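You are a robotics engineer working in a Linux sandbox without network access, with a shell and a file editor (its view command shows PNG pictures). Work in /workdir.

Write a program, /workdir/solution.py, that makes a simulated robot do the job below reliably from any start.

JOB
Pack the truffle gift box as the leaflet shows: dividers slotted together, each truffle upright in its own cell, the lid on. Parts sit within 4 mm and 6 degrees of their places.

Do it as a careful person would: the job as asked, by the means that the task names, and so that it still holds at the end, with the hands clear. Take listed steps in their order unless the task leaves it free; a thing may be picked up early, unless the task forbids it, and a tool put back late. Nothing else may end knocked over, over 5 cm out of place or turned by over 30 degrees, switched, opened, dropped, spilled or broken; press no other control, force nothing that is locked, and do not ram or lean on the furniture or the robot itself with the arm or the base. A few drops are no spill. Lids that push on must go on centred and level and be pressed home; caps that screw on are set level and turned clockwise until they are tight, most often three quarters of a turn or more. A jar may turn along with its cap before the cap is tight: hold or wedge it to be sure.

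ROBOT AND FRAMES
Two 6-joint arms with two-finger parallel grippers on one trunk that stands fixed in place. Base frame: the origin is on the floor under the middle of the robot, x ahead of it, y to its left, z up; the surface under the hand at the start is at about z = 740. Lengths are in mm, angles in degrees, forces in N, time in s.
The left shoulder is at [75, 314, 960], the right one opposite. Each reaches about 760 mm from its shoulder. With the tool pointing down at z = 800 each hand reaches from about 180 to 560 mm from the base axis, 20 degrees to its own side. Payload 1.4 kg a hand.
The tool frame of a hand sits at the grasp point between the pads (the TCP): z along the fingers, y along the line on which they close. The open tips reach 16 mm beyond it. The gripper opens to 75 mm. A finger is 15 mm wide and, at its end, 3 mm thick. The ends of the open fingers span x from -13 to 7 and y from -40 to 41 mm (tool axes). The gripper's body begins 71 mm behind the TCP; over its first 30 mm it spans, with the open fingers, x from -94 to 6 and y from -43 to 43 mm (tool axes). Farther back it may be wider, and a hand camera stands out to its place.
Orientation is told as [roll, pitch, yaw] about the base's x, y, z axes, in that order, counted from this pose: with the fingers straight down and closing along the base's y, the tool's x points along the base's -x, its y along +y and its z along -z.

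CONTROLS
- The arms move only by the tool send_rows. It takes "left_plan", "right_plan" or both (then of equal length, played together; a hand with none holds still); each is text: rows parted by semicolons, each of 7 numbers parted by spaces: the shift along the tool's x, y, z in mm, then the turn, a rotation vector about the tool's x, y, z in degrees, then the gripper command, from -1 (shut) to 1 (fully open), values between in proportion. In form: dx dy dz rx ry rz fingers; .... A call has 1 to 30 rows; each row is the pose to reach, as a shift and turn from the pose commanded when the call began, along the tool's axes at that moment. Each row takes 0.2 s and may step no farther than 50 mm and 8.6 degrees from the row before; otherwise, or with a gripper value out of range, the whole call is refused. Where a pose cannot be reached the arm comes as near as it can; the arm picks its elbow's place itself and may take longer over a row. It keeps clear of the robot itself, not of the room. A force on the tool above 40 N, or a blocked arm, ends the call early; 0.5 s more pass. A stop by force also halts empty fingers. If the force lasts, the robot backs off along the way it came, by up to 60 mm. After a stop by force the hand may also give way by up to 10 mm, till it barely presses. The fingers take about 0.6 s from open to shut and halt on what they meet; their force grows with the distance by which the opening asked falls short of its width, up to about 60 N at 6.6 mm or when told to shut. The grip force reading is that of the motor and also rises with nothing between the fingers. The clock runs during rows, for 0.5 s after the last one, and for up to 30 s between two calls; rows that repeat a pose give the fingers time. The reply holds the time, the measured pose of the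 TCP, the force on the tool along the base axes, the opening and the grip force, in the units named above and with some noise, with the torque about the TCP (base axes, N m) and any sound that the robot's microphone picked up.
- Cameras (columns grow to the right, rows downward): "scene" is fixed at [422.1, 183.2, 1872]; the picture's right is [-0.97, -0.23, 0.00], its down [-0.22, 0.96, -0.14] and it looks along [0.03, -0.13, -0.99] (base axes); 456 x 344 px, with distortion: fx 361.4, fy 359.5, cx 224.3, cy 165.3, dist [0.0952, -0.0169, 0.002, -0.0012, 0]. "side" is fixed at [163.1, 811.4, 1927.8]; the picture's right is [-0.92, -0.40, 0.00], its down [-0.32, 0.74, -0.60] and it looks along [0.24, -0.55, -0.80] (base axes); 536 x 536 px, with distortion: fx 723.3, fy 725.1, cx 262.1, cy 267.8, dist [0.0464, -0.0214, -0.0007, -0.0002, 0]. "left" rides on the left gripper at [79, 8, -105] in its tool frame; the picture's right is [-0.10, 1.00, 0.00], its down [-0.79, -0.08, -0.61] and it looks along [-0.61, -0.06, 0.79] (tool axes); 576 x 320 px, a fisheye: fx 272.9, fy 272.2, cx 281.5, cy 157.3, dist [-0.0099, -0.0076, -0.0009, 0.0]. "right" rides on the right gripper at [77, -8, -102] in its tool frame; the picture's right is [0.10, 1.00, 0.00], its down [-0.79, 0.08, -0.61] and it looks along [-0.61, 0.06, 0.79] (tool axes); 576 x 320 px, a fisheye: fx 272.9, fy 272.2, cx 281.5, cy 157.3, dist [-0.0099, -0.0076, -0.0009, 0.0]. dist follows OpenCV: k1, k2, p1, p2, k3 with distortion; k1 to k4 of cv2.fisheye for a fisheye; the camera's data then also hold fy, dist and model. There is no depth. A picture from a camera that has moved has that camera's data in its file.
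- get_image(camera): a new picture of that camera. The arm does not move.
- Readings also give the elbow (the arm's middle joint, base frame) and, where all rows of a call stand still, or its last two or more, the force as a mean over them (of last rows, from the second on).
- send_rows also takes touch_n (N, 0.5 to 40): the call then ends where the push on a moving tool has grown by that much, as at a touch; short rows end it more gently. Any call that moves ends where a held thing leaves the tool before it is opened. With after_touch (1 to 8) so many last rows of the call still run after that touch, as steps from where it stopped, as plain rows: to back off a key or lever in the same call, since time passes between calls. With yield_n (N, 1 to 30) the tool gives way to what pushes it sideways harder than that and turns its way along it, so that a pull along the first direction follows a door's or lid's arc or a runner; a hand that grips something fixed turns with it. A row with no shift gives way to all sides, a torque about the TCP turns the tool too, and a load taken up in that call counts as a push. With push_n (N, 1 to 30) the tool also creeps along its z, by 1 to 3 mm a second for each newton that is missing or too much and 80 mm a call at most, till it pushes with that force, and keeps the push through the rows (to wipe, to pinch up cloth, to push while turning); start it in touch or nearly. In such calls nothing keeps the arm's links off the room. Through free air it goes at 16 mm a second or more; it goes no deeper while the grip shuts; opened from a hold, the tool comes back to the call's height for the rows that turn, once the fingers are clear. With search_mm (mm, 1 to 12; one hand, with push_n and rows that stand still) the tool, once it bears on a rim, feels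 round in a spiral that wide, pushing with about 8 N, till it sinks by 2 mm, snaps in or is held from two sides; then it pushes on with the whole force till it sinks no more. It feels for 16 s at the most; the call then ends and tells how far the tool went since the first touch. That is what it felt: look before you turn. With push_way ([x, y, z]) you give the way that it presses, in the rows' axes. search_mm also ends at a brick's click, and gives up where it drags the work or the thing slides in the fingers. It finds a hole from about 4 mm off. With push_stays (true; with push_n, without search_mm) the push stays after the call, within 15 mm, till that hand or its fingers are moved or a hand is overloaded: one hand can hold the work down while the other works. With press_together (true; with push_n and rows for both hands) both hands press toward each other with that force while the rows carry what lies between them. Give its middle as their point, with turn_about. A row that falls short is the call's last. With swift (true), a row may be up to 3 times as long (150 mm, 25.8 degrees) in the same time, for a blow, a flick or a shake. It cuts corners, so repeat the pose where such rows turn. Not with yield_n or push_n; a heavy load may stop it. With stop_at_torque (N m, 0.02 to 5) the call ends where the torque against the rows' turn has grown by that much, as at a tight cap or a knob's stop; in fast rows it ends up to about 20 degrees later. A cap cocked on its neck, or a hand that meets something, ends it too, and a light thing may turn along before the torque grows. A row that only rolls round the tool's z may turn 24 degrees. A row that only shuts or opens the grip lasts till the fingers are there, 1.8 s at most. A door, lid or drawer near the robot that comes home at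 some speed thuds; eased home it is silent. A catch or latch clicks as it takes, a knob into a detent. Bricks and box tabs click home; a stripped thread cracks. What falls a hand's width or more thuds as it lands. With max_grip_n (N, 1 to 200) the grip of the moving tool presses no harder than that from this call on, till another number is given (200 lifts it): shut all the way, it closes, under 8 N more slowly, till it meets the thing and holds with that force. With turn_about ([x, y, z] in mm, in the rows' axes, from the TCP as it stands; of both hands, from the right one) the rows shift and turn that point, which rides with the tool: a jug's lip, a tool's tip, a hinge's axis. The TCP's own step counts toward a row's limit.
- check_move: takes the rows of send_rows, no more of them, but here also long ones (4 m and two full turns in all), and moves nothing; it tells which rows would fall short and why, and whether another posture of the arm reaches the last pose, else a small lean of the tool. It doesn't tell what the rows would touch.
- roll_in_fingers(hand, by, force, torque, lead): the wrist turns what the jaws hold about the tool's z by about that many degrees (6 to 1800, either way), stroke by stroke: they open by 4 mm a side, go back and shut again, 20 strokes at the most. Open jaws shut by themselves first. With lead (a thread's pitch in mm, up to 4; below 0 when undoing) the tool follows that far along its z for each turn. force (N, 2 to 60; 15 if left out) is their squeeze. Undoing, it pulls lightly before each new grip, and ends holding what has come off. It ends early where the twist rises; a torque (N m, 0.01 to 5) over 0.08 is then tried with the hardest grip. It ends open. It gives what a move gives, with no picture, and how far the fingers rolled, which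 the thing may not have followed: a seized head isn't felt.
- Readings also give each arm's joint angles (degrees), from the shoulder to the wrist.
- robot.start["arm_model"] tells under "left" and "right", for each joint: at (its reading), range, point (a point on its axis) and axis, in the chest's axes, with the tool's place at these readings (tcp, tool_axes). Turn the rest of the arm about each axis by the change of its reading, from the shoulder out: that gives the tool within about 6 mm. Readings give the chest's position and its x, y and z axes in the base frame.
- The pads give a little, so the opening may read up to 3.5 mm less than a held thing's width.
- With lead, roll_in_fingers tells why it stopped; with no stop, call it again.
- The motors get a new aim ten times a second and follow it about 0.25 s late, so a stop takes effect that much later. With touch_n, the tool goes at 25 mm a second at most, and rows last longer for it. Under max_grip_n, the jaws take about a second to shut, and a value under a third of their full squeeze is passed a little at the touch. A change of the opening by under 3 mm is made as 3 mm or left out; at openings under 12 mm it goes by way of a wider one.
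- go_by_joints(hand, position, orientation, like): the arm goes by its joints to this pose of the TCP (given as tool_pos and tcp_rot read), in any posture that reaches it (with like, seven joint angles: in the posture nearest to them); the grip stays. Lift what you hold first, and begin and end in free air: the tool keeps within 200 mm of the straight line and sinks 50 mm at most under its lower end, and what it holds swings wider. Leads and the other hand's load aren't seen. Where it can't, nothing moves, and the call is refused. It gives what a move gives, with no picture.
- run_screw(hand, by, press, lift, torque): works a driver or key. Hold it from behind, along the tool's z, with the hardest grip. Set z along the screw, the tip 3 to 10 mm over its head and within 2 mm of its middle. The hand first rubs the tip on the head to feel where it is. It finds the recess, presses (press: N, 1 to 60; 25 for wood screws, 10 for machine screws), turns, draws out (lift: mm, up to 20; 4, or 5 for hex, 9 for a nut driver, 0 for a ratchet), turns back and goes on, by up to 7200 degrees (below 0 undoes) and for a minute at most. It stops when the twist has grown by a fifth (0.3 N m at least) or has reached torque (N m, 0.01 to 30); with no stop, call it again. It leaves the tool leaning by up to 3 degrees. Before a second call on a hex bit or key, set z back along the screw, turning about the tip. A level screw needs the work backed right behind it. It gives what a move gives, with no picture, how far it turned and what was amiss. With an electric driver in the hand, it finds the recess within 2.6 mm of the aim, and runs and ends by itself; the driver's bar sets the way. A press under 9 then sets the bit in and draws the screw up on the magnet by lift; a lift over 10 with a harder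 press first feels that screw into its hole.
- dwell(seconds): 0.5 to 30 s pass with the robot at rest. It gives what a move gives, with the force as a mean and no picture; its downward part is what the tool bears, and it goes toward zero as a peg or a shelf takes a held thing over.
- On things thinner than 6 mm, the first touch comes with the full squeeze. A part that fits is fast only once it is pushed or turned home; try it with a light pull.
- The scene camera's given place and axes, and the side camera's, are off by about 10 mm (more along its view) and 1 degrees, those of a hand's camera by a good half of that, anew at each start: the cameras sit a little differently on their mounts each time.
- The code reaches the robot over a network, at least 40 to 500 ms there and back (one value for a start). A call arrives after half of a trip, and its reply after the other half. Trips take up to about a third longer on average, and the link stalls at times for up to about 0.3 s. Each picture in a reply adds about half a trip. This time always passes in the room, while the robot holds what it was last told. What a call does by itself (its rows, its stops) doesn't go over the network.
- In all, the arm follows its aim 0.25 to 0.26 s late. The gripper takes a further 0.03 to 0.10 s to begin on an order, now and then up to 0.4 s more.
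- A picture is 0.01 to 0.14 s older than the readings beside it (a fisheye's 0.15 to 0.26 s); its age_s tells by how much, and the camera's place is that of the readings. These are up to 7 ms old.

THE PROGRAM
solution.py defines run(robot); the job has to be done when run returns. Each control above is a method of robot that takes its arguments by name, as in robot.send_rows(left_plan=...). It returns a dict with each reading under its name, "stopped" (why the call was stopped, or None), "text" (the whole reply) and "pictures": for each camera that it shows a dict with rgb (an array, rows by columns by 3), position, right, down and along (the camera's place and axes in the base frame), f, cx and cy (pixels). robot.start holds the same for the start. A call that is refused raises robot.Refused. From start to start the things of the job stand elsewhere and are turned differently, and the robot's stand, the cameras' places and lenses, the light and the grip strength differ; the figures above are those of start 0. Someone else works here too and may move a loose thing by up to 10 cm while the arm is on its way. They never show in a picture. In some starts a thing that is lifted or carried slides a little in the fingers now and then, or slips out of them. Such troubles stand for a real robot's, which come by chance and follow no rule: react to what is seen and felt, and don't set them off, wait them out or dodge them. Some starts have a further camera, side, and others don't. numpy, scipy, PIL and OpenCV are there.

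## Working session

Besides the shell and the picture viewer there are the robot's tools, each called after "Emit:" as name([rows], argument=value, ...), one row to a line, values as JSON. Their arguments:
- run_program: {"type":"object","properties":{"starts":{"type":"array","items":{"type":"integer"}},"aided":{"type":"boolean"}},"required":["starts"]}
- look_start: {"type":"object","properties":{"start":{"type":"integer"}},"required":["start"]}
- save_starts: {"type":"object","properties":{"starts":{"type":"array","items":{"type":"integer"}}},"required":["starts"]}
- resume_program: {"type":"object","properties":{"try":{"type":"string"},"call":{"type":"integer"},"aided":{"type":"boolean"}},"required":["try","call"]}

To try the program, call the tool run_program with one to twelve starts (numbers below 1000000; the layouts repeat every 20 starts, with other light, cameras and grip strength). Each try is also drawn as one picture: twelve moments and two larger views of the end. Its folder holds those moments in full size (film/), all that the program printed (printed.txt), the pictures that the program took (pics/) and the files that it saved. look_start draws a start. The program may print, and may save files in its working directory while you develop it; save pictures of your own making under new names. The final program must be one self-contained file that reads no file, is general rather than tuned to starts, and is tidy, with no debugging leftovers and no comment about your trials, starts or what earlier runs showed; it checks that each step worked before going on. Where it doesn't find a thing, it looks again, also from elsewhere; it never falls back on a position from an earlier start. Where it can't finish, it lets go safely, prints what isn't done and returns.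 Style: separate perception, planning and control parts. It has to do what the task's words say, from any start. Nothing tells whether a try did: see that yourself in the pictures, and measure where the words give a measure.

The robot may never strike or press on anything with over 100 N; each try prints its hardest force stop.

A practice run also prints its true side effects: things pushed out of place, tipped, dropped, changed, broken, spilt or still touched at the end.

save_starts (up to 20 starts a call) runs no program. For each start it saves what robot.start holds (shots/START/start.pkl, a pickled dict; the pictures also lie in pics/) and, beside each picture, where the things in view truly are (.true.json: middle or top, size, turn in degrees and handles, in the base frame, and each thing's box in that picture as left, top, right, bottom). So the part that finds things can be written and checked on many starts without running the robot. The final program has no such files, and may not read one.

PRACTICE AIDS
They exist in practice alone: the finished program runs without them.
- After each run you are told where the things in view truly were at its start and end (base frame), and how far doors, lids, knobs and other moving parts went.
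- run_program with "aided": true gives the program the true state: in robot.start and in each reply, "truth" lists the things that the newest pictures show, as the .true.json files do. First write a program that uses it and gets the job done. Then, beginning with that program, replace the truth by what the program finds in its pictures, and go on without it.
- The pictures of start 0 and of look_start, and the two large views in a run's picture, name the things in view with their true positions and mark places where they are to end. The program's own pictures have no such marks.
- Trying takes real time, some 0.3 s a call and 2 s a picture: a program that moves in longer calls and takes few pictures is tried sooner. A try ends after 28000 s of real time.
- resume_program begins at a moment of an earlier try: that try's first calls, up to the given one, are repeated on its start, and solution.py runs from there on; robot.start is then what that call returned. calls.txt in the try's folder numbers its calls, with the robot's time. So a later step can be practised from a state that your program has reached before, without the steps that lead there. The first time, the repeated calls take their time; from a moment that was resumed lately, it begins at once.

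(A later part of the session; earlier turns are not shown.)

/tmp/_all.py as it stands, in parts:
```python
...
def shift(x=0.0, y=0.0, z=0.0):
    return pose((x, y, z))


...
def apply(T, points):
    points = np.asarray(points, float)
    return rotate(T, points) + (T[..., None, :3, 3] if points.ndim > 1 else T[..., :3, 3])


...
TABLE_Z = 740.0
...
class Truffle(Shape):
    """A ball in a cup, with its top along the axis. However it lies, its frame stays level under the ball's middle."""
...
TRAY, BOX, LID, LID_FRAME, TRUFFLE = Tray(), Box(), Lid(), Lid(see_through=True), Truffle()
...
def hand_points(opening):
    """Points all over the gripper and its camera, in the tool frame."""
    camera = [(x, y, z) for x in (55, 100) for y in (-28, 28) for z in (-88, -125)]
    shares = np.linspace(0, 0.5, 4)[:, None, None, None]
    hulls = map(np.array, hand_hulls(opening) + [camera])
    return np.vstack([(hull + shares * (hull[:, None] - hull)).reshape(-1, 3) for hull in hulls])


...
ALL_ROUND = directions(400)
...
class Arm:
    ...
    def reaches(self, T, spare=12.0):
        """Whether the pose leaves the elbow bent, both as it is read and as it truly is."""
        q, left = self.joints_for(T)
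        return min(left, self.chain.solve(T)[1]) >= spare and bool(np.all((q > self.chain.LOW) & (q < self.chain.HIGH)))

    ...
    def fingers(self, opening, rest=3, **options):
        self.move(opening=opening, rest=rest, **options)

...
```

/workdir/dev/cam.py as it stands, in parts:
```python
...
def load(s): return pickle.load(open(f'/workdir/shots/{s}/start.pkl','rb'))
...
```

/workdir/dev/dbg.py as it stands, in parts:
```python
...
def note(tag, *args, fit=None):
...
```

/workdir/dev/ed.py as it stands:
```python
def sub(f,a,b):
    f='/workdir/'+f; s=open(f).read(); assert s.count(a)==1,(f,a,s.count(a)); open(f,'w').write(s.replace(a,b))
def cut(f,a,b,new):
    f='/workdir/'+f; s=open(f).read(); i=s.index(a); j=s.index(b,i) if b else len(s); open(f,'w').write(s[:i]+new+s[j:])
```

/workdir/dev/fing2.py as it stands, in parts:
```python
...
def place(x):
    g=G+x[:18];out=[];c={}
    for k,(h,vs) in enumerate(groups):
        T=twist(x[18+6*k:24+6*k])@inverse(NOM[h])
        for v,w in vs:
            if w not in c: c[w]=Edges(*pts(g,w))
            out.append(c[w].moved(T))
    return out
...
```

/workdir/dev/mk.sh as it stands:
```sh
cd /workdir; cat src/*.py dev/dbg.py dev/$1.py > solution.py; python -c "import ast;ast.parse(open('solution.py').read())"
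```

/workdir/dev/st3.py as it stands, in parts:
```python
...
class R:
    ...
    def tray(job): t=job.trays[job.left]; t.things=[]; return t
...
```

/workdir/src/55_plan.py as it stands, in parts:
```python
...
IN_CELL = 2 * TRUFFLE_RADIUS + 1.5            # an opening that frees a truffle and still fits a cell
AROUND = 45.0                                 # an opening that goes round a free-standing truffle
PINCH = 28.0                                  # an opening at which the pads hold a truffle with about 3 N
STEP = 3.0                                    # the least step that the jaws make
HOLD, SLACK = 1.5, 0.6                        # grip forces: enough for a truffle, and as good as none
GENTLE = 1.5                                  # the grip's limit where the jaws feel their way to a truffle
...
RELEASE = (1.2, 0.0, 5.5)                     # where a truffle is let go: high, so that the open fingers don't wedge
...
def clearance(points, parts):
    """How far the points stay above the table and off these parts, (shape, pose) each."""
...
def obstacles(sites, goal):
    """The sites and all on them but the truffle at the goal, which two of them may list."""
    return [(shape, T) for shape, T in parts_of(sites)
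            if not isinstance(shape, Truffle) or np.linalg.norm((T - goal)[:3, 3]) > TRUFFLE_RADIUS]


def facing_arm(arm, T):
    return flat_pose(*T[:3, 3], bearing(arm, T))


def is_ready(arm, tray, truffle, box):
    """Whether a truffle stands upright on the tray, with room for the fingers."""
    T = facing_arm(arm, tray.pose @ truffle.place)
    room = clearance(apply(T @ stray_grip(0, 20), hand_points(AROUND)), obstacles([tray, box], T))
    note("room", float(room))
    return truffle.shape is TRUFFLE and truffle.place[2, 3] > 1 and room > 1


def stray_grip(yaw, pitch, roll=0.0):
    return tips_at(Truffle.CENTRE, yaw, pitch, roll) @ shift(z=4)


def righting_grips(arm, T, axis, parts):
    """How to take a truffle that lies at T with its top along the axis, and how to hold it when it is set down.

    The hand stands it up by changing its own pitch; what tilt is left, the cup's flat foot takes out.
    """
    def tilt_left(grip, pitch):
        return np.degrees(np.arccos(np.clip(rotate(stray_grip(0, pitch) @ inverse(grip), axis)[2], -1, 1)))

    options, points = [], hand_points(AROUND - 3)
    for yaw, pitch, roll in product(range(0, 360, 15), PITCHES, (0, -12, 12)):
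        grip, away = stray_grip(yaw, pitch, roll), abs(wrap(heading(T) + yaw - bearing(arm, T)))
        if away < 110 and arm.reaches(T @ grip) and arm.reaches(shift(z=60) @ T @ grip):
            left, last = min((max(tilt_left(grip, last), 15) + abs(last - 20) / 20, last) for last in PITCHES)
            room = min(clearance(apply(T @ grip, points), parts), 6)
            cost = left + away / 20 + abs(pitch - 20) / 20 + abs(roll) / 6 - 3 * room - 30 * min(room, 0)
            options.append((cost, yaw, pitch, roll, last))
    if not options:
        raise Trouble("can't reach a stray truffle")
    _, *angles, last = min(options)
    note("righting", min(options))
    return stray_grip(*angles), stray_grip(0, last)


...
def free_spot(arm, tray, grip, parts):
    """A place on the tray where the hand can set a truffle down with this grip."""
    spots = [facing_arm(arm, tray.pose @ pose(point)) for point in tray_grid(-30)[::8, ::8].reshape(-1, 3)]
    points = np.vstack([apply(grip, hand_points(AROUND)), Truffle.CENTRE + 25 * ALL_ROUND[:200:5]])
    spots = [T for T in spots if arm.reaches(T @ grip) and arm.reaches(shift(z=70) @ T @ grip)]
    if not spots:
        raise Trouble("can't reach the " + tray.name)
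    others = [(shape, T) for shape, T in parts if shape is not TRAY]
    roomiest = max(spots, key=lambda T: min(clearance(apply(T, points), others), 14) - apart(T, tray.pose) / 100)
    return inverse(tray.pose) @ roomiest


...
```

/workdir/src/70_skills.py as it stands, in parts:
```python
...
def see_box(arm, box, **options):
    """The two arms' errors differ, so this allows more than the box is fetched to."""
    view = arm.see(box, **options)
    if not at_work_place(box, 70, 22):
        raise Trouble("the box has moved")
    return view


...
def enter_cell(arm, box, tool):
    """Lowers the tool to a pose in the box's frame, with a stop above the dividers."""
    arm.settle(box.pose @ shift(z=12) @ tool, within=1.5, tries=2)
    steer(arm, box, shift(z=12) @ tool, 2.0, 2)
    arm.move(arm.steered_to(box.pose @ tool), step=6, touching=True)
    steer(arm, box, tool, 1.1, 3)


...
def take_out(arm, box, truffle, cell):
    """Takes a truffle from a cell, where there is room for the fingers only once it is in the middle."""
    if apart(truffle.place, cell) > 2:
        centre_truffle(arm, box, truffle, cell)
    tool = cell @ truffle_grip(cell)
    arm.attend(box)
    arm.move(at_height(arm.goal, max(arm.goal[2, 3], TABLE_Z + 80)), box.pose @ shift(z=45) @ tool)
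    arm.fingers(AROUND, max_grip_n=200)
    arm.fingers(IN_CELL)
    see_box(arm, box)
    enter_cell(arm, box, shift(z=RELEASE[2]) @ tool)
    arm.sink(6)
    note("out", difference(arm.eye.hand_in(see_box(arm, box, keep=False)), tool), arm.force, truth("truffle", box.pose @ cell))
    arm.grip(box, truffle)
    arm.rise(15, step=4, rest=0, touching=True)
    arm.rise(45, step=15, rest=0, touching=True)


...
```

```bash
cd /workdir && python - <<'EOF'
import sys; sys.path.insert(0,'dev')
from ed import *
cut('src/55_plan.py','def is_ready(','def stray_grip(','''def off_body(arm, points):
    """How far the low ones of these points of a hand stay off the robot's body under the shoulder."""
    low = points[points[:, 2] < TABLE_Z + 110, :2]
    return np.linalg.norm(low - (75, 314 * arm.side), axis=1).min() - 110


def is_ready(arm, tray, truffle, box):
    """Whether a truffle stands upright on the tray, with room for the hand."""
    T = facing_arm(arm, tray.pose @ truffle.place)
    points = apply(T @ stray_grip(0, 20), hand_points(AROUND))
    room = min(clearance(points, obstacles([tray, box], T)) - 1, off_body(arm, points))
    note("room", float(room), float(off_body(arm, points)))
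    return truffle.shape is TRUFFLE and truffle.place[2, 3] > 1 and room > 0


def can_work(arm, T, points):
    """Whether the hand, which has these points, gets to this low pose and up from it with ease."""
    return arm.reaches(T) and arm.reaches(shift(z=65) @ T) and off_body(arm, apply(T, points)) > 14


''')
sub('src/55_plan.py','if away < 110 and arm.reaches(T @ grip) and arm.reaches(shift(z=60) @ T @ grip):','if away < 110 and can_work(arm, T @ grip, points):')
sub('src/55_plan.py','''    points = np.vstack([apply(grip, hand_points(AROUND)), Truffle.CENTRE + 25 * ALL_ROUND[:200:5]])
    spots = [T for T in spots if arm.reaches(T @ grip) and arm.reaches(shift(z=70) @ T @ grip)]''','''    hand = hand_points(AROUND)
    points = np.vstack([apply(grip, hand), Truffle.CENTRE + 25 * ALL_ROUND[:200:5]])
    spots = [T for T in spots if can_work(arm, T @ grip, hand)]''')
sub('src/55_plan.py','HOLD, SLACK = 1.5, 0.6','HOLD, SLACK = 1.8, 0.6')
sub('src/70_skills.py','''    arm.fingers(IN_CELL)
    see_box(arm, box)
    enter_cell(arm, box, shift(z=RELEASE[2]) @ tool)''','''    arm.fingers(PINCH + STEP - (1 if truffle.shape is TRUFFLE else 0))   # one step short of a hold; a lying one is wider
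    see_box(arm, box)
    enter_cell(arm, box, shift(z=RELEASE[2]) @ tool)''')
EOF
cat dev/e25.py; cat dev/e26.py | head -40; cat dev/e27.py | head -40; cat dev/e24.py | head -40; sed -n '60,200p' dev/dbg.py
```

```text
def main(robot):
    job = restore(robot); job.troubled = True
    undone = job.work()
    job.withdraw()
    if undone: print('Not done from', undone[0], len(undone))


def main(robot):
    job = restore(robot); arm, box = job.left, job.box; tray = job.trays[arm]
    def w(): return '%.1f/%.1f' % (arm.opening, arm.grip_force)
    job.use(arm)
    for limit in (200, 1.5):
        line = []
        for o in (75, 45.9, 27.2, 45.9, 27.5, 45.9, 27.8, 45.9, 28.1, 31.1, 27.2, 32, 27.2, 45.9, 42.9, 41.9, 40.9, 39.9, 38.9, 75, 45.5, 75, 45.1, 75, 46.4):
            arm.fingers(o, rest=7 if limit < 5 else 3, max_grip_n=limit); line.append('%.1f>%.1f' % (o, arm.opening))
        print(limit, *line)
    arm.fingers(75, max_grip_n=200)
    survey(arm, tray, box, job.lid)
    line = []
    def grip(self, site, thing, force):
        for o in (29.0, 28.4, 27.8, 27.2, 26.6):
            self.fingers(o, rest=3, max_grip_n=200); line.append('%.1f>%s' % (o, w())); self.fingers(34)
        self.fingers(27.2, rest=3); line.append(w())
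        site.things = [other for other in site.things if other is not thing]
        self.load, thing.source = thing, site
    Arm.grip = grip
    for t in sorted(tray.truffles, key=tray.distance)[:12:2]:
        line.clear()
        try:
            take_truffle(arm, tray, t, TRUFFLES[8][1]); line.append(w())
            arm.move(arm.carrying_to(tray.pose @ shift(z=2) @ t.place), step=12, touching=True); line.append(w())
            arm.let_go(AROUND); arm.rise(40, touching=True); tray.things.append(t)
        except Trouble as e:
            line.append(str(e)[-60:]); arm.load = None; arm.rise(60, touching=True); arm.fingers(AROUND)
        print(t.kind[:3], *line)


def main(robot):
    job = restore(robot); arm, box = job.left, job.box; tray = job.trays[arm]
    job.use(arm)
    for name, first, limit in (('opening', 30, 1.5), ('closing limited', 75, 1.5), ('closing direct', 75, 200)):
        for o in (45.9, 45.0, 44.0):
            line = []
            for target in (27.0, 27.8, 28.3, 31.0):
                arm.fingers(first, rest=5, max_grip_n=200); arm.fingers(o, rest=7, max_grip_n=limit); a = arm.opening
                arm.fingers(target, rest=7, max_grip_n=1.5); line.append('%.1f>[%.1f]>%.1f' % (a, target, arm.opening))
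            print(name, o, *line)
    line = []
    for o in (30.0, 30.5, 31.1, 31.6, 32.5, 33.5):
        for target in (27.2, 27.8):
            arm.fingers(24, rest=5, max_grip_n=200); arm.fingers(o, rest=3, max_grip_n=1.5); a = arm.opening
            arm.fingers(target, rest=4, max_grip_n=1.5); line.append('%.1f:%.1f>[%.1f]>%.1f' % (o, a, target, arm.opening))
    print(*line)
    line = []
    arm.fingers(30, max_grip_n=200); arm.fingers(45.9)
    for k in range(12):
        arm.fingers(0, rest=1, max_grip_n=1.5); line.append(arm.opening)
        if arm.opening < 20: break
    print(line)


def main(robot):
    job = restore(robot); arm, box = job.left, job.box; tray = job.trays[arm]
    job.use(arm); survey(arm, tray, box, job.lid)
    plain = Arm.grip
    def w(): return '%.1f/%.1f' % (arm.opening, arm.reply['left_gripper_force' if 'left_gripper_force' in arm.reply else 'left_grip_force'])
    line = []
    def grip(self, site, thing, force):
        plain(self, site, thing, force); line.append(w())
        self.asked_opening = self.opening - 0.6
    Arm.grip = grip
    for k in range(4):
        for t in [t for t in sorted(tray.truffles, key=tray.distance) if t.shape is TRUFFLE]:
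            line.clear()
            try:
                take_truffle(arm, tray, t, TRUFFLES[8][1]); line.append(w())
                arm.move(shift(-40, -60) @ arm.goal); line.append(w())
                arm.move(shift(40, 60) @ arm.goal); line.append(w())
                arm.move(arm.carrying_to(tray.pose @ shift(z=2) @ t.place), step=12, touching=True); line.append(w())
                arm.let_go(AROUND); arm.rise(40, touching=True); tray.things.append(t)
            except Trouble as e:
                line.append(str(e)[-60:]); arm.load = None; arm.rise(60, touching=True); arm.fingers(AROUND)
            print(t.kind[:3], *line, end=' | ')
        print()
        survey(arm, tray, box, job.lid)

def checkpoint(job):
    save(job, '%02d' % len(job.steps)); note('step', job.steps[0][0])


def run(robot):
    try: main(Spy(robot))
    except Trouble as e: print('TROUBLE', e)
    finally: pickle.dump(LOG, open('log.pkl', 'wb'))


def save(job, name):
    """checkpoint for resume_program"""
    robot = job.robot
    class P(pickle.Pickler):
        def persistent_id(s, o):
            if o is robot: return 'robot'
            if isinstance(o, Shape): return next(k for k, v in globals().items() if v is o)
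            if isinstance(o, (type, type(save))) and globals().get(o.__name__) is o: return o.__name__
            if isinstance(o, dict) and 'pictures' in o: return 'reply'
    steps, job.steps = job.steps, len(job.steps)
    P(open('cp_%s.pkl' % name, 'wb')).dump((STATE['n'], job)); job.steps = steps; note('checkpoint', name, 'call', STATE['n'])
    open('cp_%s.key' % name, 'w').write(repr(robot.last['left_tool_pos'] + robot.last['right_tool_pos']))


def restore(robot, path=None):
    import glob
    if path is None:
        here = np.array(list(robot.start['left_tool_pos']) + list(robot.start['right_tool_pos']))
        keys = sorted(glob.glob('/workdir/runs/*/cp_*.key'), reverse=True)
        path = min(keys, key=lambda k: round(np.abs(np.array(eval(open(k).read())) - here).max(), 2))[:-3] + 'pkl'
    print('resumed', path)
    class U(pickle.Unpickler):
        def persistent_load(s, k): return robot if k == 'robot' else robot.start if k == 'reply' else globals()[k]
    STATE['n'], job = U(open(path, 'rb')).load(); watch({a.hand: a.eye for a in job.arms})
    age = int(path.split("/")[-2][:3]); job.steps = job.plan()[-job.steps - (age < 40) - (age < 46):]; job.__dict__.setdefault("reopenings", 0); job.__dict__.setdefault("taken", None); job.troubled = False
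    return job


def truth(name, near=None):
    ts = [t for t in STATE['truth'] or [] if name in t['name']]
    if near is not None: ts = sorted(ts, key=lambda t: np.hypot(*(near[:2, 3] - t['centre'][:2])))[:1]
    return [(*[int(v) for v in t['centre']], int(t['yaw']), t['tilt']) for t in ts]


def report(site):
    print('site', site.pose[:3, 3], round(heading(site.pose), 1), [(t.kind[:5], *np.round((site.pose @ t.place)[:2, 3]).astype(int).tolist()) for t in site.things])
```

```bash
cd /workdir && sh dev/mk.sh e25
```

```text
(no output)
```

Emit:
resume_program(try="068_start6033", call=377, aided=true)

```text
start 6033: the program ran to its end; ended at 2502 s after 900 calls; force stops 0; side effects: carob truffle broken; picture: runs/077_start6033/film.png
truly, at the start (base frame, mm): gift box middle [558.0, 17.0, 759.0], turned -55.0 degrees; long divider middle [658.0, 350.0, 759.0], turned -90.0 degrees; long divider middle [698.0, 350.0, 759.0], turned -90.0 degrees; short divider middle [448.0, -275.0, 759.0], turned -90.0 degrees; short divider middle [483.0, -275.0, 759.0], turned -90.0 degrees; short divider middle [518.0, -275.0, 759.0], turned -90.0 degrees; carob truffle middle [468.0, 437.0, 763.0], turned -90.0 degrees; carob truffle middle [468.0, 379.0, 763.0], turned -90.0 degrees; carob truffle middle [468.0, 321.0, 763.0], turned -90.0 degrees; carob truffle middle [468.0, 263.0, 763.0], turned -90.0 degrees; coconut truffle middle [528.0, 437.0, 763.0], turned -90.0 degrees; coconut truffle middle [528.0, 379.0, 763.0], turned -90.0 degrees; coconut truffle middle [528.0, 321.0, 763.0], turned -90.0 degrees; coconut truffle middle [528.0, 263.0, 763.0], turned -90.0 degrees; raspberry truffle middle [588.0, 437.0, 763.0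], turned -90.0 degrees; raspberry truffle middle [588.0, 379.0, 763.0], turned -90.0 degrees
truly, at the end (base frame, mm): gift box middle [410.0, 21.0, 759.0], turned -89.0 degrees; long divider middle [431.0, 22.0, 756.0], turned -89.0 degrees; long divider middle [389.0, 21.0, 756.0], turned -89.0 degrees; short divider middle [410.0, 21.0, 756.0], turned -180.0 degrees; short divider middle [411.0, -21.0, 756.0], turned -180.0 degrees; short divider middle [410.0, 64.0, 756.0], turned -179.0 degrees; carob truffle middle [206.0, 331.0, 754.0], turned 85.0 degrees; carob truffle middle [450.0, 85.0, 760.0], turned -99.0 degrees; carob truffle middle [454.0, -41.0, 760.0], turned -96.0 degrees; carob truffle middle [369.0, -42.0, 760.0], turned -84.0 degrees; coconut truffle middle [410.0, -40.0, 760.0], turned 166.0 degrees; coconut truffle middle [452.0, 0.0, 760.0], turned -104.0 degrees; coconut truffle middle [369.0, 43.0, 760.0], turned -130.0 degrees; coconut truffle middle [408.0, 84.0, 760.0], turned -171.0 degrees; raspberry truffle middle [370.0, 0.0, 760.0], turned -142.0 degrees; raspberry truffle middle [410.0, 42.0, 760.0], turned 166.0 degrees
resumed /workdir/runs/071_start6033/cp_18.pkl
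Trouble (place a carob truffle): can't stand a carob up
Trouble (place a carob truffle): the left arm was stopped: stopped in row 3 (left hand): the held thing left the tool; the commanded pose is now the measured one
Trouble (check the truffles): a truffle is missing from its cell
Trouble (check the truffles): can't find a carob
Trouble (check the truffles): can't find a carob
Trouble (check the truffles): can't find a carob
Trouble (check the truffles): can't find a carob
Not done from check the truffles 1
```

```bash
cd /workdir && grep -n "TROUBLE\|righting\|rescued\| stray \| pinch \|survey\|room" runs/077_start6033/notes.txt | cut -c1-330 | head -70
```

```text
413: 396   42 survey [('car', 328, 316, 748), ('coc', 384, 253, 748), ('ras', 448, 308, 748), ('ras', 451, 366, 748), ('ras', 467, 242, 748, 'az-18'), ('car', 330, 254, 748, 'az-18'), ('ras', 465, 437, 748, 'az71'), ('coc', 392, 370, 748), ('car', 334, 372, 748, 'az-48'), ('coc', 393, 311, 748, 'az-33')]
414: 396   42 room 6.29 6.29
429: 405   57 pinch 0.00 28.40 1.70
434: 409   63 pinch 1.00 28.10 2.50
456: 422   84 room 8.99 16.07
902: 428  101 survey [('ras', 449, 309, 748), ('coc', 385, 254, 748), ('ras', 468, 243, 748, 'az-18'), ('ras', 452, 367, 748), ('coc', 394, 311, 748, 'az-48'), ('car', 334, 373, 748, 'az-48'), ('car', 331, 255, 748, 'az-18'), ('coc', 393, 371, 748), ('ras', 466, 438, 748, 'az71')]
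903: 428  101 room 8.99 16.21
904: 428  103 righting (np.float64(6.462464309571853), 0, -22, 0, 38)
914: 437  120 stray [328.64 252.37 748.  ] [(328, 258, 763, -103, 74)]
918: 440  128 pinch 0.00 28.10 1.40
923: 444  138 pinch 1.00 27.40 2.60
929: 449  156 rescued [(543, 245, 763, -94, 0)]
1354: 455  176 survey [('car', 544, 239, 748), ('coc', 383, 255, 748), ('ras', 447, 310, 748), ('ras', 467, 245, 748, 'az-3'), ('car', 333, 373, 748, 'az-48'), ('coc', 392, 312, 748, 'az-33'), ('ras', 451, 368, 748), ('ras', 464, 439, 748, 'az71'), ('coc', 391, 371, 748)]
1355: 455  176 room 8.99 17.69
1356: 455  177 righting (np.float64(13.915761211218484), 300, -22, 0, 38)
1365: 463  198 stray [332.24 371.39 748.  ] [(329, 376, 762, -143, 74)]
1369: 466  203 pinch 0.00 28.10 1.30
1374: 470  210 pinch 1.00 27.70 2.30
1380: 475  226 rescued [(355, 426, 763, -76, 0)]
1855: 481  246 survey [('car', 546, 238, 748), ('car', 362, 422, 748), ('coc', 385, 254, 748), ('ras', 468, 242, 748, 'az-18'), ('ras', 449, 309, 748), ('ras', 453, 367, 748), ('coc', 394, 310, 748, 'az-48'), ('ras', 466, 437, 748, 'az71'), ('coc', 393, 371, 748)]
1856: 481  246 room 8.99 59.61
1871: 490  266 pinch 0.00 28.10 1.10
1876: 494  272 pinch 1.00 27.40 2.50
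1904: 511  301 room 8.99 229.01
1919: 520  315 pinch 0.00 28.40 0.80
1924: 524  323 pinch 1.00 28.10 2.00
1984: 543  353 survey []
2211: 550  368 survey [('coc', 384, 254, 748), ('ras', 448, 309, 748), ('ras', 467, 242, 748, 'az-18'), ('coc', 427, 433, 748, 'az11'), ('coc', 329, 458, 748, 'az26'), ('ras', 452, 367, 748), ('coc', 393, 310, 748, 'az-48'), ('coc', 392, 371, 748), ('ras', 466, 437, 748, 'az56')]
2212: 550  368 room 8.99 45.39
2640: 556  387 survey [('ras', 452, 366, 748), ('ras', 448, 309, 748), ('ras', 468, 242, 748, 'az-18'), ('coc', 384, 253, 748), ('ras', 466, 437, 748, 'az71'), ('coc', 393, 310, 748, 'az-48'), ('coc', 392, 370, 748)]
2664: 563  401 survey []
2986: 570  422 survey [('coc', 384, 253, 748), ('ras', 448, 309, 748), ('ras', 451, 366, 748), ('ras', 465, 437, 748, 'az71'), ('ras', 467, 242, 748, 'az-18'), ('coc', 392, 370, 748), ('coc', 394, 311, 748, 'az-33')]
2987: 570  422 room 8.99 71.68
2988: 570  423 righting (np.float64(16.627229555291603), 0, -22, 12, 38)
2997: 578  441 stray [391.08 310.88 748.  ] [(390, 315, 763, -136, 74)]
3001: 581  448 pinch 0.00 29.40 4.40
3007: 586  462 rescued [(510, 329, 763, -128, 0)]
3367: 592  477 survey [('ras', 449, 309, 748), ('coc', 385, 254, 748), ('ras', 452, 367, 748), ('ras', 468, 242, 748, 'az-18'), ('coc', 514, 322, 748), ('ras', 466, 437, 748, 'az71'), ('coc', 393, 371, 748)]
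3407: 599  494 survey []
3672: 606  512 survey [('ras', 447, 310, 748), ('coc', 383, 255, 748), ('coc', 426, 433, 748, 'az11'), ('ras', 465, 439, 748, 'az71'), ('ras', 451, 368, 748), ('ras', 467, 244, 748, 'az-18'), ('coc', 391, 371, 748), ('coc', 514, 323, 748)]
3673: 606  512 room 7.23 124.13
3674: 606  514 righting (np.float64(73.3176274548824), 15, 0, 0, 38)
3684: 615  528 stray [422.69 435.41 748.  ] [(422, 438, 762, -72, 126)]
3688: 618  531 pinch 0.00 28.10 1.40
3693: 622  536 pinch 1.00 27.70 2.20
3699: 627  545 rescued [(362, 434, 762, -67, 99)]
4098: 633  562 survey [('ras', 450, 309, 748), ('coc', 385, 254, 748), ('ras', 469, 242, 748, 'az-18'), ('ras', 467, 437, 748, 'az71'), ('ras', 453, 367, 748), ('coc', 516, 322, 748), ('coc', 393, 371, 748), ('coc', 369, 429, 748, 'az11')]
4138: 640  577 survey []
4421: 647  592 survey [('ras', 448, 310, 748), ('coc', 384, 254, 748), ('ras', 468, 243, 748, 'az-18'), ('coc', 514, 323, 748), ('coc', 328, 458, 748, 'az26'), ('ras', 451, 368, 748), ('coc', 391, 371, 748), ('ras', 464, 438, 748, 'az71'), ('coc', 367, 430, 748, 'az26')]
4422: 647  592 room 1.16 44.60
4423: 647  594 righting (np.float64(12.00351960555972), 45, -22, 0, 38)
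4435: 658  609 stray [323.38 458.62 748.  ] [(324, 461, 763, 64, 127)]
4439: 661  613 pinch 0.00 28.10 1.40
4444: 665  617 pinch 1.00 27.40 2.10
4450: 670  626 rescued [(497, 383, 762, 151, 74)]
4676: 676  639 survey [('car', 501, 376, 748, 'az11'), ('ras', 448, 309, 748), ('ras', 452, 367, 748), ('ras', 467, 242, 748, 'az-18'), ('coc', 384, 254, 748), ('ras', 465, 437, 748, 'az71'), ('coc', 392, 371, 748), ('coc', 514, 322, 748)]
4677: 676  639 room 8.22 183.78
4678: 676  641 righting (np.float64(20.98526927145324), 15, 0, 0, 38)
4690: 687  655 stray [499.96 377.5  748.  ] [(497, 383, 762, 151, 74)]
4694: 690  658 pinch 0.00 28.10 0.60
4699: 694  662 pinch 1.00 27.70 2.30
4705: 699  673 rescued [(362, 434, 762, -67, 99)]
4951: 705  686 survey [('ras', 448, 308, 748), ('coc', 384, 253, 748), ('ras', 451, 366, 748), ('coc', 514, 322, 748), ('ras', 468, 435, 748, 'az56'), ('ras', 467, 242, 748, 'az-18'), ('coc', 392, 370, 748), ('coc', 367, 429, 748, 'az26')]
4952: 705  686 TROUBLE place a carob truffle can't stand a carob up
5307: 724  730 survey [('ras', 448, 309, 748), ('coc', 384, 254, 748), ('ras', 468, 242, 748, 'az-18'), ('ras', 452, 367, 748), ('ras', 469, 436, 748, 'az56'), ('coc', 514, 322, 748), ('car', 425, 421, 748), ('coc', 393, 371, 748), ('coc', 368, 430, 748, 'az26')]
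5308: 724  730 room 8.99 119.08
5319: 731  746 pinch 0.00 29.40 4.70
5333: 741  768 TROUBLE place a carob truffle the left arm was stopped: stopped in row 3 (left hand): the held thing left the tool; the commanded pose is now the measured one
5604: 750  792 survey [('ras', 447, 309, 748), ('coc', 383, 254, 748), ('ras', 467, 436, 748, 'az56'), ('ras', 451, 367, 748), ('ras', 467, 244, 748, 'az-3'), ('coc', 513, 322, 748), ('coc', 391, 371, 748), ('coc', 366, 430, 748, 'az26')]
5605: 750  792 room 8.99 66.90
```

```bash
cd /workdir && sed -n '4690,4706p;5308,5345p' runs/077_start6033/notes.txt | cut -c1-230; cat > dev/track.py <<'EOF'
import pickle,sys,numpy as np
L=pickle.load(open('/workdir/runs/%s/log.pkl'%sys.argv[1],'rb')); name=sys.argv[2]; lo,hi=int(sys.argv[3]),int(sys.argv[4])
prev=None
for e in L:
    if e.get('truth') and lo<=e['n']<=hi:
        s=sorted((*[int(v) for v in t['centre']],int(t['tilt'])) for t in e['truth'] if name in t['name'])
        if s!=prev: print(e['n'],s)
        prev=s
EOF
python dev/track.py 077_start6033 carob 660 900 | cut -c1-200 | head -50
```

```text
 687  655 stray [499.96 377.5  748.  ] [(497, 383, 762, 151, 74)]
 688  656 move left [499.96 377.24 774.23] [-0.5  -0.53 -1.03 -0.02  0.03 -0.15] [ 2.9  0.7 -0.1] 0.10 34.00 None
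 689  657 move left [500.05 376.74 774.23] [-0.4  -1.03 -1.03 -0.02  0.03 -0.25] [-2.8 -0.1 -0.6] 0.20 31.00 None
 690  658 move left [499.96 377.14 774.34] [-0.5  -0.63 -0.93 -0.02  0.03  0.05] [-2.2 -0.4  0.1] 0.60 28.10 None
 690  658 pinch 0.00 28.10 0.60
 691  659 move left [500.46 376.74 774.44] [ 0.   -1.03 -0.83 -0.02  0.03 -0.05] [-1.9  0.1  0.2] 0.10 42.20 None
 692  660 move left [500.46 376.94 774.54] [ 0.   -0.83 -0.73 -0.02  0.03 -0.05] [-0.1  0.3 -0.6] 0.10 33.30 None
 693  661 move left [500.46 377.14 774.54] [ 0.   -0.63 -0.73 -0.02  0.03 -0.05] [-0.1  0.6  0.2] 0.00 30.40 None
 694  662 move left [500.36 377.24 774.54] [-0.1  -0.53 -0.73 -0.02  0.03 -0.05] [-1.3  0.7 -1.6] 2.30 27.70 None
 694  662 pinch 1.00 27.70 2.30
 695  663 move left [500.26 376.94 831.05] [-0.2  -0.83 -4.23 -0.06  0.23 -0.05] [-0.1  0.  -2.2] 2.40 27.70 None
 696  666 move left [358.35 424.28 847.48] [ 0.16 -1.97 -2.53 -0.28  0.38  0.5 ] [ 2.5  1.1 -0.4] 2.60 27.70 None
 697  669 move left [368.33 431.24 779.43] [ 9.96  4.93  6.01  1.54 -2.67  0.34] [1.  0.3 5.2] 1.80 27.70 None
 698  671 move left [358.82 426.39 772.62] [ 0.56  0.13 -0.99  0.32 -0.46  0.08] [-1.1 -0.6  1. ] 0.00 35.60 None
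 699  673 move left [357.8  425.38 830.86] [-0.44 -0.87 -2.79  0.02 -0.15  0.06] [ 0.4  0.  -3.6] 0.00 35.60 None
 699  673 rescued [(362, 434, 762, -67, 99)]
 700  674 move left [387.57 407.86 870.67] [ 0.47 -0.37  0.69  0.15 -0.12  0.54] [-1.7 -0.3  0.5] 0.00 74.60 None
 724  730 room 8.99 119.08
 725  735 move left [419.94 417.32 805.59] [-1.27  0.06 -0.16 -0.06  0.19  0.3 ] [-2.4 -0.7  1. ] 0.00 45.50 None
 726  736 locate left left tray 0.94 [-1.12  2.5   0.64  0.31 -0.54 -0.3 ]
 726  737 fit carob 0.62 [-0.66 -0.03 -0.    0.  ]
 727  738 move left [418.86 419.02 776.08] [ 0.12 -0.28  0.31 -0.33 -0.   -0.15] [-0.6 -0.7  1.6] 0.00 45.50 None
 728  740 locate left left tray 0.93 [-0.67  0.76  0.13  0.05  0.08 -0.07]
 728  740 fit carob 0.69 [ 0.84 -0.2  -0.    0.  ]
 728  740 reach [-0.31 -1.35  0.23 -0.26  0.07 -0.21]
 729  741 move left [418.67 419.24 775.39] [-0.14  0.06 -0.54  0.16 -0.1  -0.07] [-0.3 -0.2  1.1] 0.20 34.60 None
 730  744 move left [418.79 420.13 775.38] [-0.04  0.96 -0.54  0.19 -0.2   0.03] [-2.4 -0.9  0.6] 0.00 31.70 None
 731  746 move left [418.79 420.13 775.48] [-0.04  0.96 -0.44  0.19 -0.2   0.03] [ 0.8 -0.5  0.5] 4.70 29.40 None
 731  746 pinch 0.00 29.40 4.70
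 732  748 move left [417.67 419.53 833.49] [-1.14  0.36 -2.44  0.13 -0.01  0.03] [-0.5 -0.5 -2. ] 4.40 29.40 None
 733  752 move left [365.04  73.47 820.2 ] [ 1.09 -0.32 -0.95  0.18  0.01 -0.19] [-0.4  0.5  0.8] 4.80 29.40 None
 734  753 locate left box 0.88 [-1.47  1.09  0.14  2.   -0.11 -0.11]
 734  753 in_hand 0.49 [ 1.6  -0.07  0.57  0.    0.   -0.  ]
 735  756 move left [364.14  75.16 789.31] [-0.35 -0.07 -0.77  0.17  0.    0.  ] [-0.1  0.   1.6] 4.50 29.40 None
 736  757 locate left box 0.92 [ 0.27  0.1   0.07  0.28 -0.08  0.07]
 736  757 steer [-0.17 -0.17 -0.65 -0.09  0.15  0.05]
 737  760 move left [364.74  75.16 778.49] [ 0.26  0.13 -0.15  0.23  0.09  0.16] [-0.8  0.9  0.8] 4.40 29.40 None
 738  762 locate left box 0.90 [ 0.54 -0.08  0.06 -0.2  -0.08 -0.03]
 738  762 steer [-0.77  0.55  0.27  0.01  0.    0.09]
 739  764 move left [364.64  75.26 778.19] [ 0.16  0.23 -0.25  0.23  0.09  0.16] [ 0.1 -0.9  1.1] 4.80 29.40 None
 740  766 move left [364.13  75.56 788.3 ] [-0.34  0.53 -3.15  0.32  0.19  0.19] [ 0.9 -0.5 -2.3] 4.30 29.40 None
 741  768 move left [364.13  74.97 789.9 ] [-0.34 -0.07 -1.55  0.23  0.19  0.06] [-0.5  1.3 -0.3] 3.50 26.70 stopped in row 3 (left hand): the held thing left the tool; the commanded pose is now the measured one
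 741  768 TROUBLE place a carob truffle the left arm was stopped: stopped in row 3 (left hand): the held thing left the tool; the commanded pose is now the measured one
 742  772 move left [278.85 311.03 869.33] [-1.17  1.05 -0.66  0.1  -0.06  0.44] [ 2.1 -0.1 -0.3] 4.10 26.70 None
 743  775 move left [349.76  64.17 850.7 ] [-0.22  0.08  0.69 -0.05  0.06  0.12] [0.5 0.3 1.5] 0.00 74.90 None
 744  776 locate left box 0.92 [ 0.13 -0.34 -0.09  0.22  0.17  0.14]
 744  776 checkpoint 14 call 744
 744  776 step place a coconut truffle
 745  779 move left [344.94 417.91 894.34] [ 0.57  1.31 -0.65  0.07 -0.07  0.12] [-2.9 -0.9 -0.3] 0.10 74.90 None
 746  780 locate left left tray 1.00 [-0.43 -0.78 -0.62 -1.07  0.08  0.03]
 747  783 move left [315.61 360.91 894.77] [ 1.1  -1.67 -0.27 -0.27  0.37 -0.67] [3.3 1.3 1. ] 0.00 74.90 None
 748  784 locate left left tray 1.00 [ 2.11 -1.74 -0.02 -0.09 -0.04 -0.14]
 749  786 move left [357.12 313.7  895.64] [ 0.59 -1.51  0.66  0.03 -0.24 -0.35] [ 0.3 -0.1  0.4] 0.10 74.90 None
 750  787 locate left left tray 0.96 [-0.6  -0.32  0.    0.66  0.43  0.23]
 750  788 peak 0.72 [  5.2 -29.6   8. ]
672 [(369, -42, 760, 0), (450, 85, 760, 0), (454, -41, 760, 0), (497, 383, 762, 74)]
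701 [(369, -42, 760, 0), (418, 426, 762, 99), (450, 85, 760, 0), (454, -41, 760, 0)]
734 [(366, 83, 810, 99), (369, -42, 760, 0), (450, 85, 760, 0), (454, -41, 760, 0)]
736 [(365, 85, 777, 99), (369, -42, 760, 0), (450, 85, 760, 0), (454, -41, 760, 0)]
738 [(366, 85, 766, 99), (369, -42, 760, 0), (450, 85, 760, 0), (454, -41, 760, 0)]
744 [(206, 331, 754, 77), (369, -42, 760, 0), (450, 85, 760, 0), (454, -41, 760, 0)]
```

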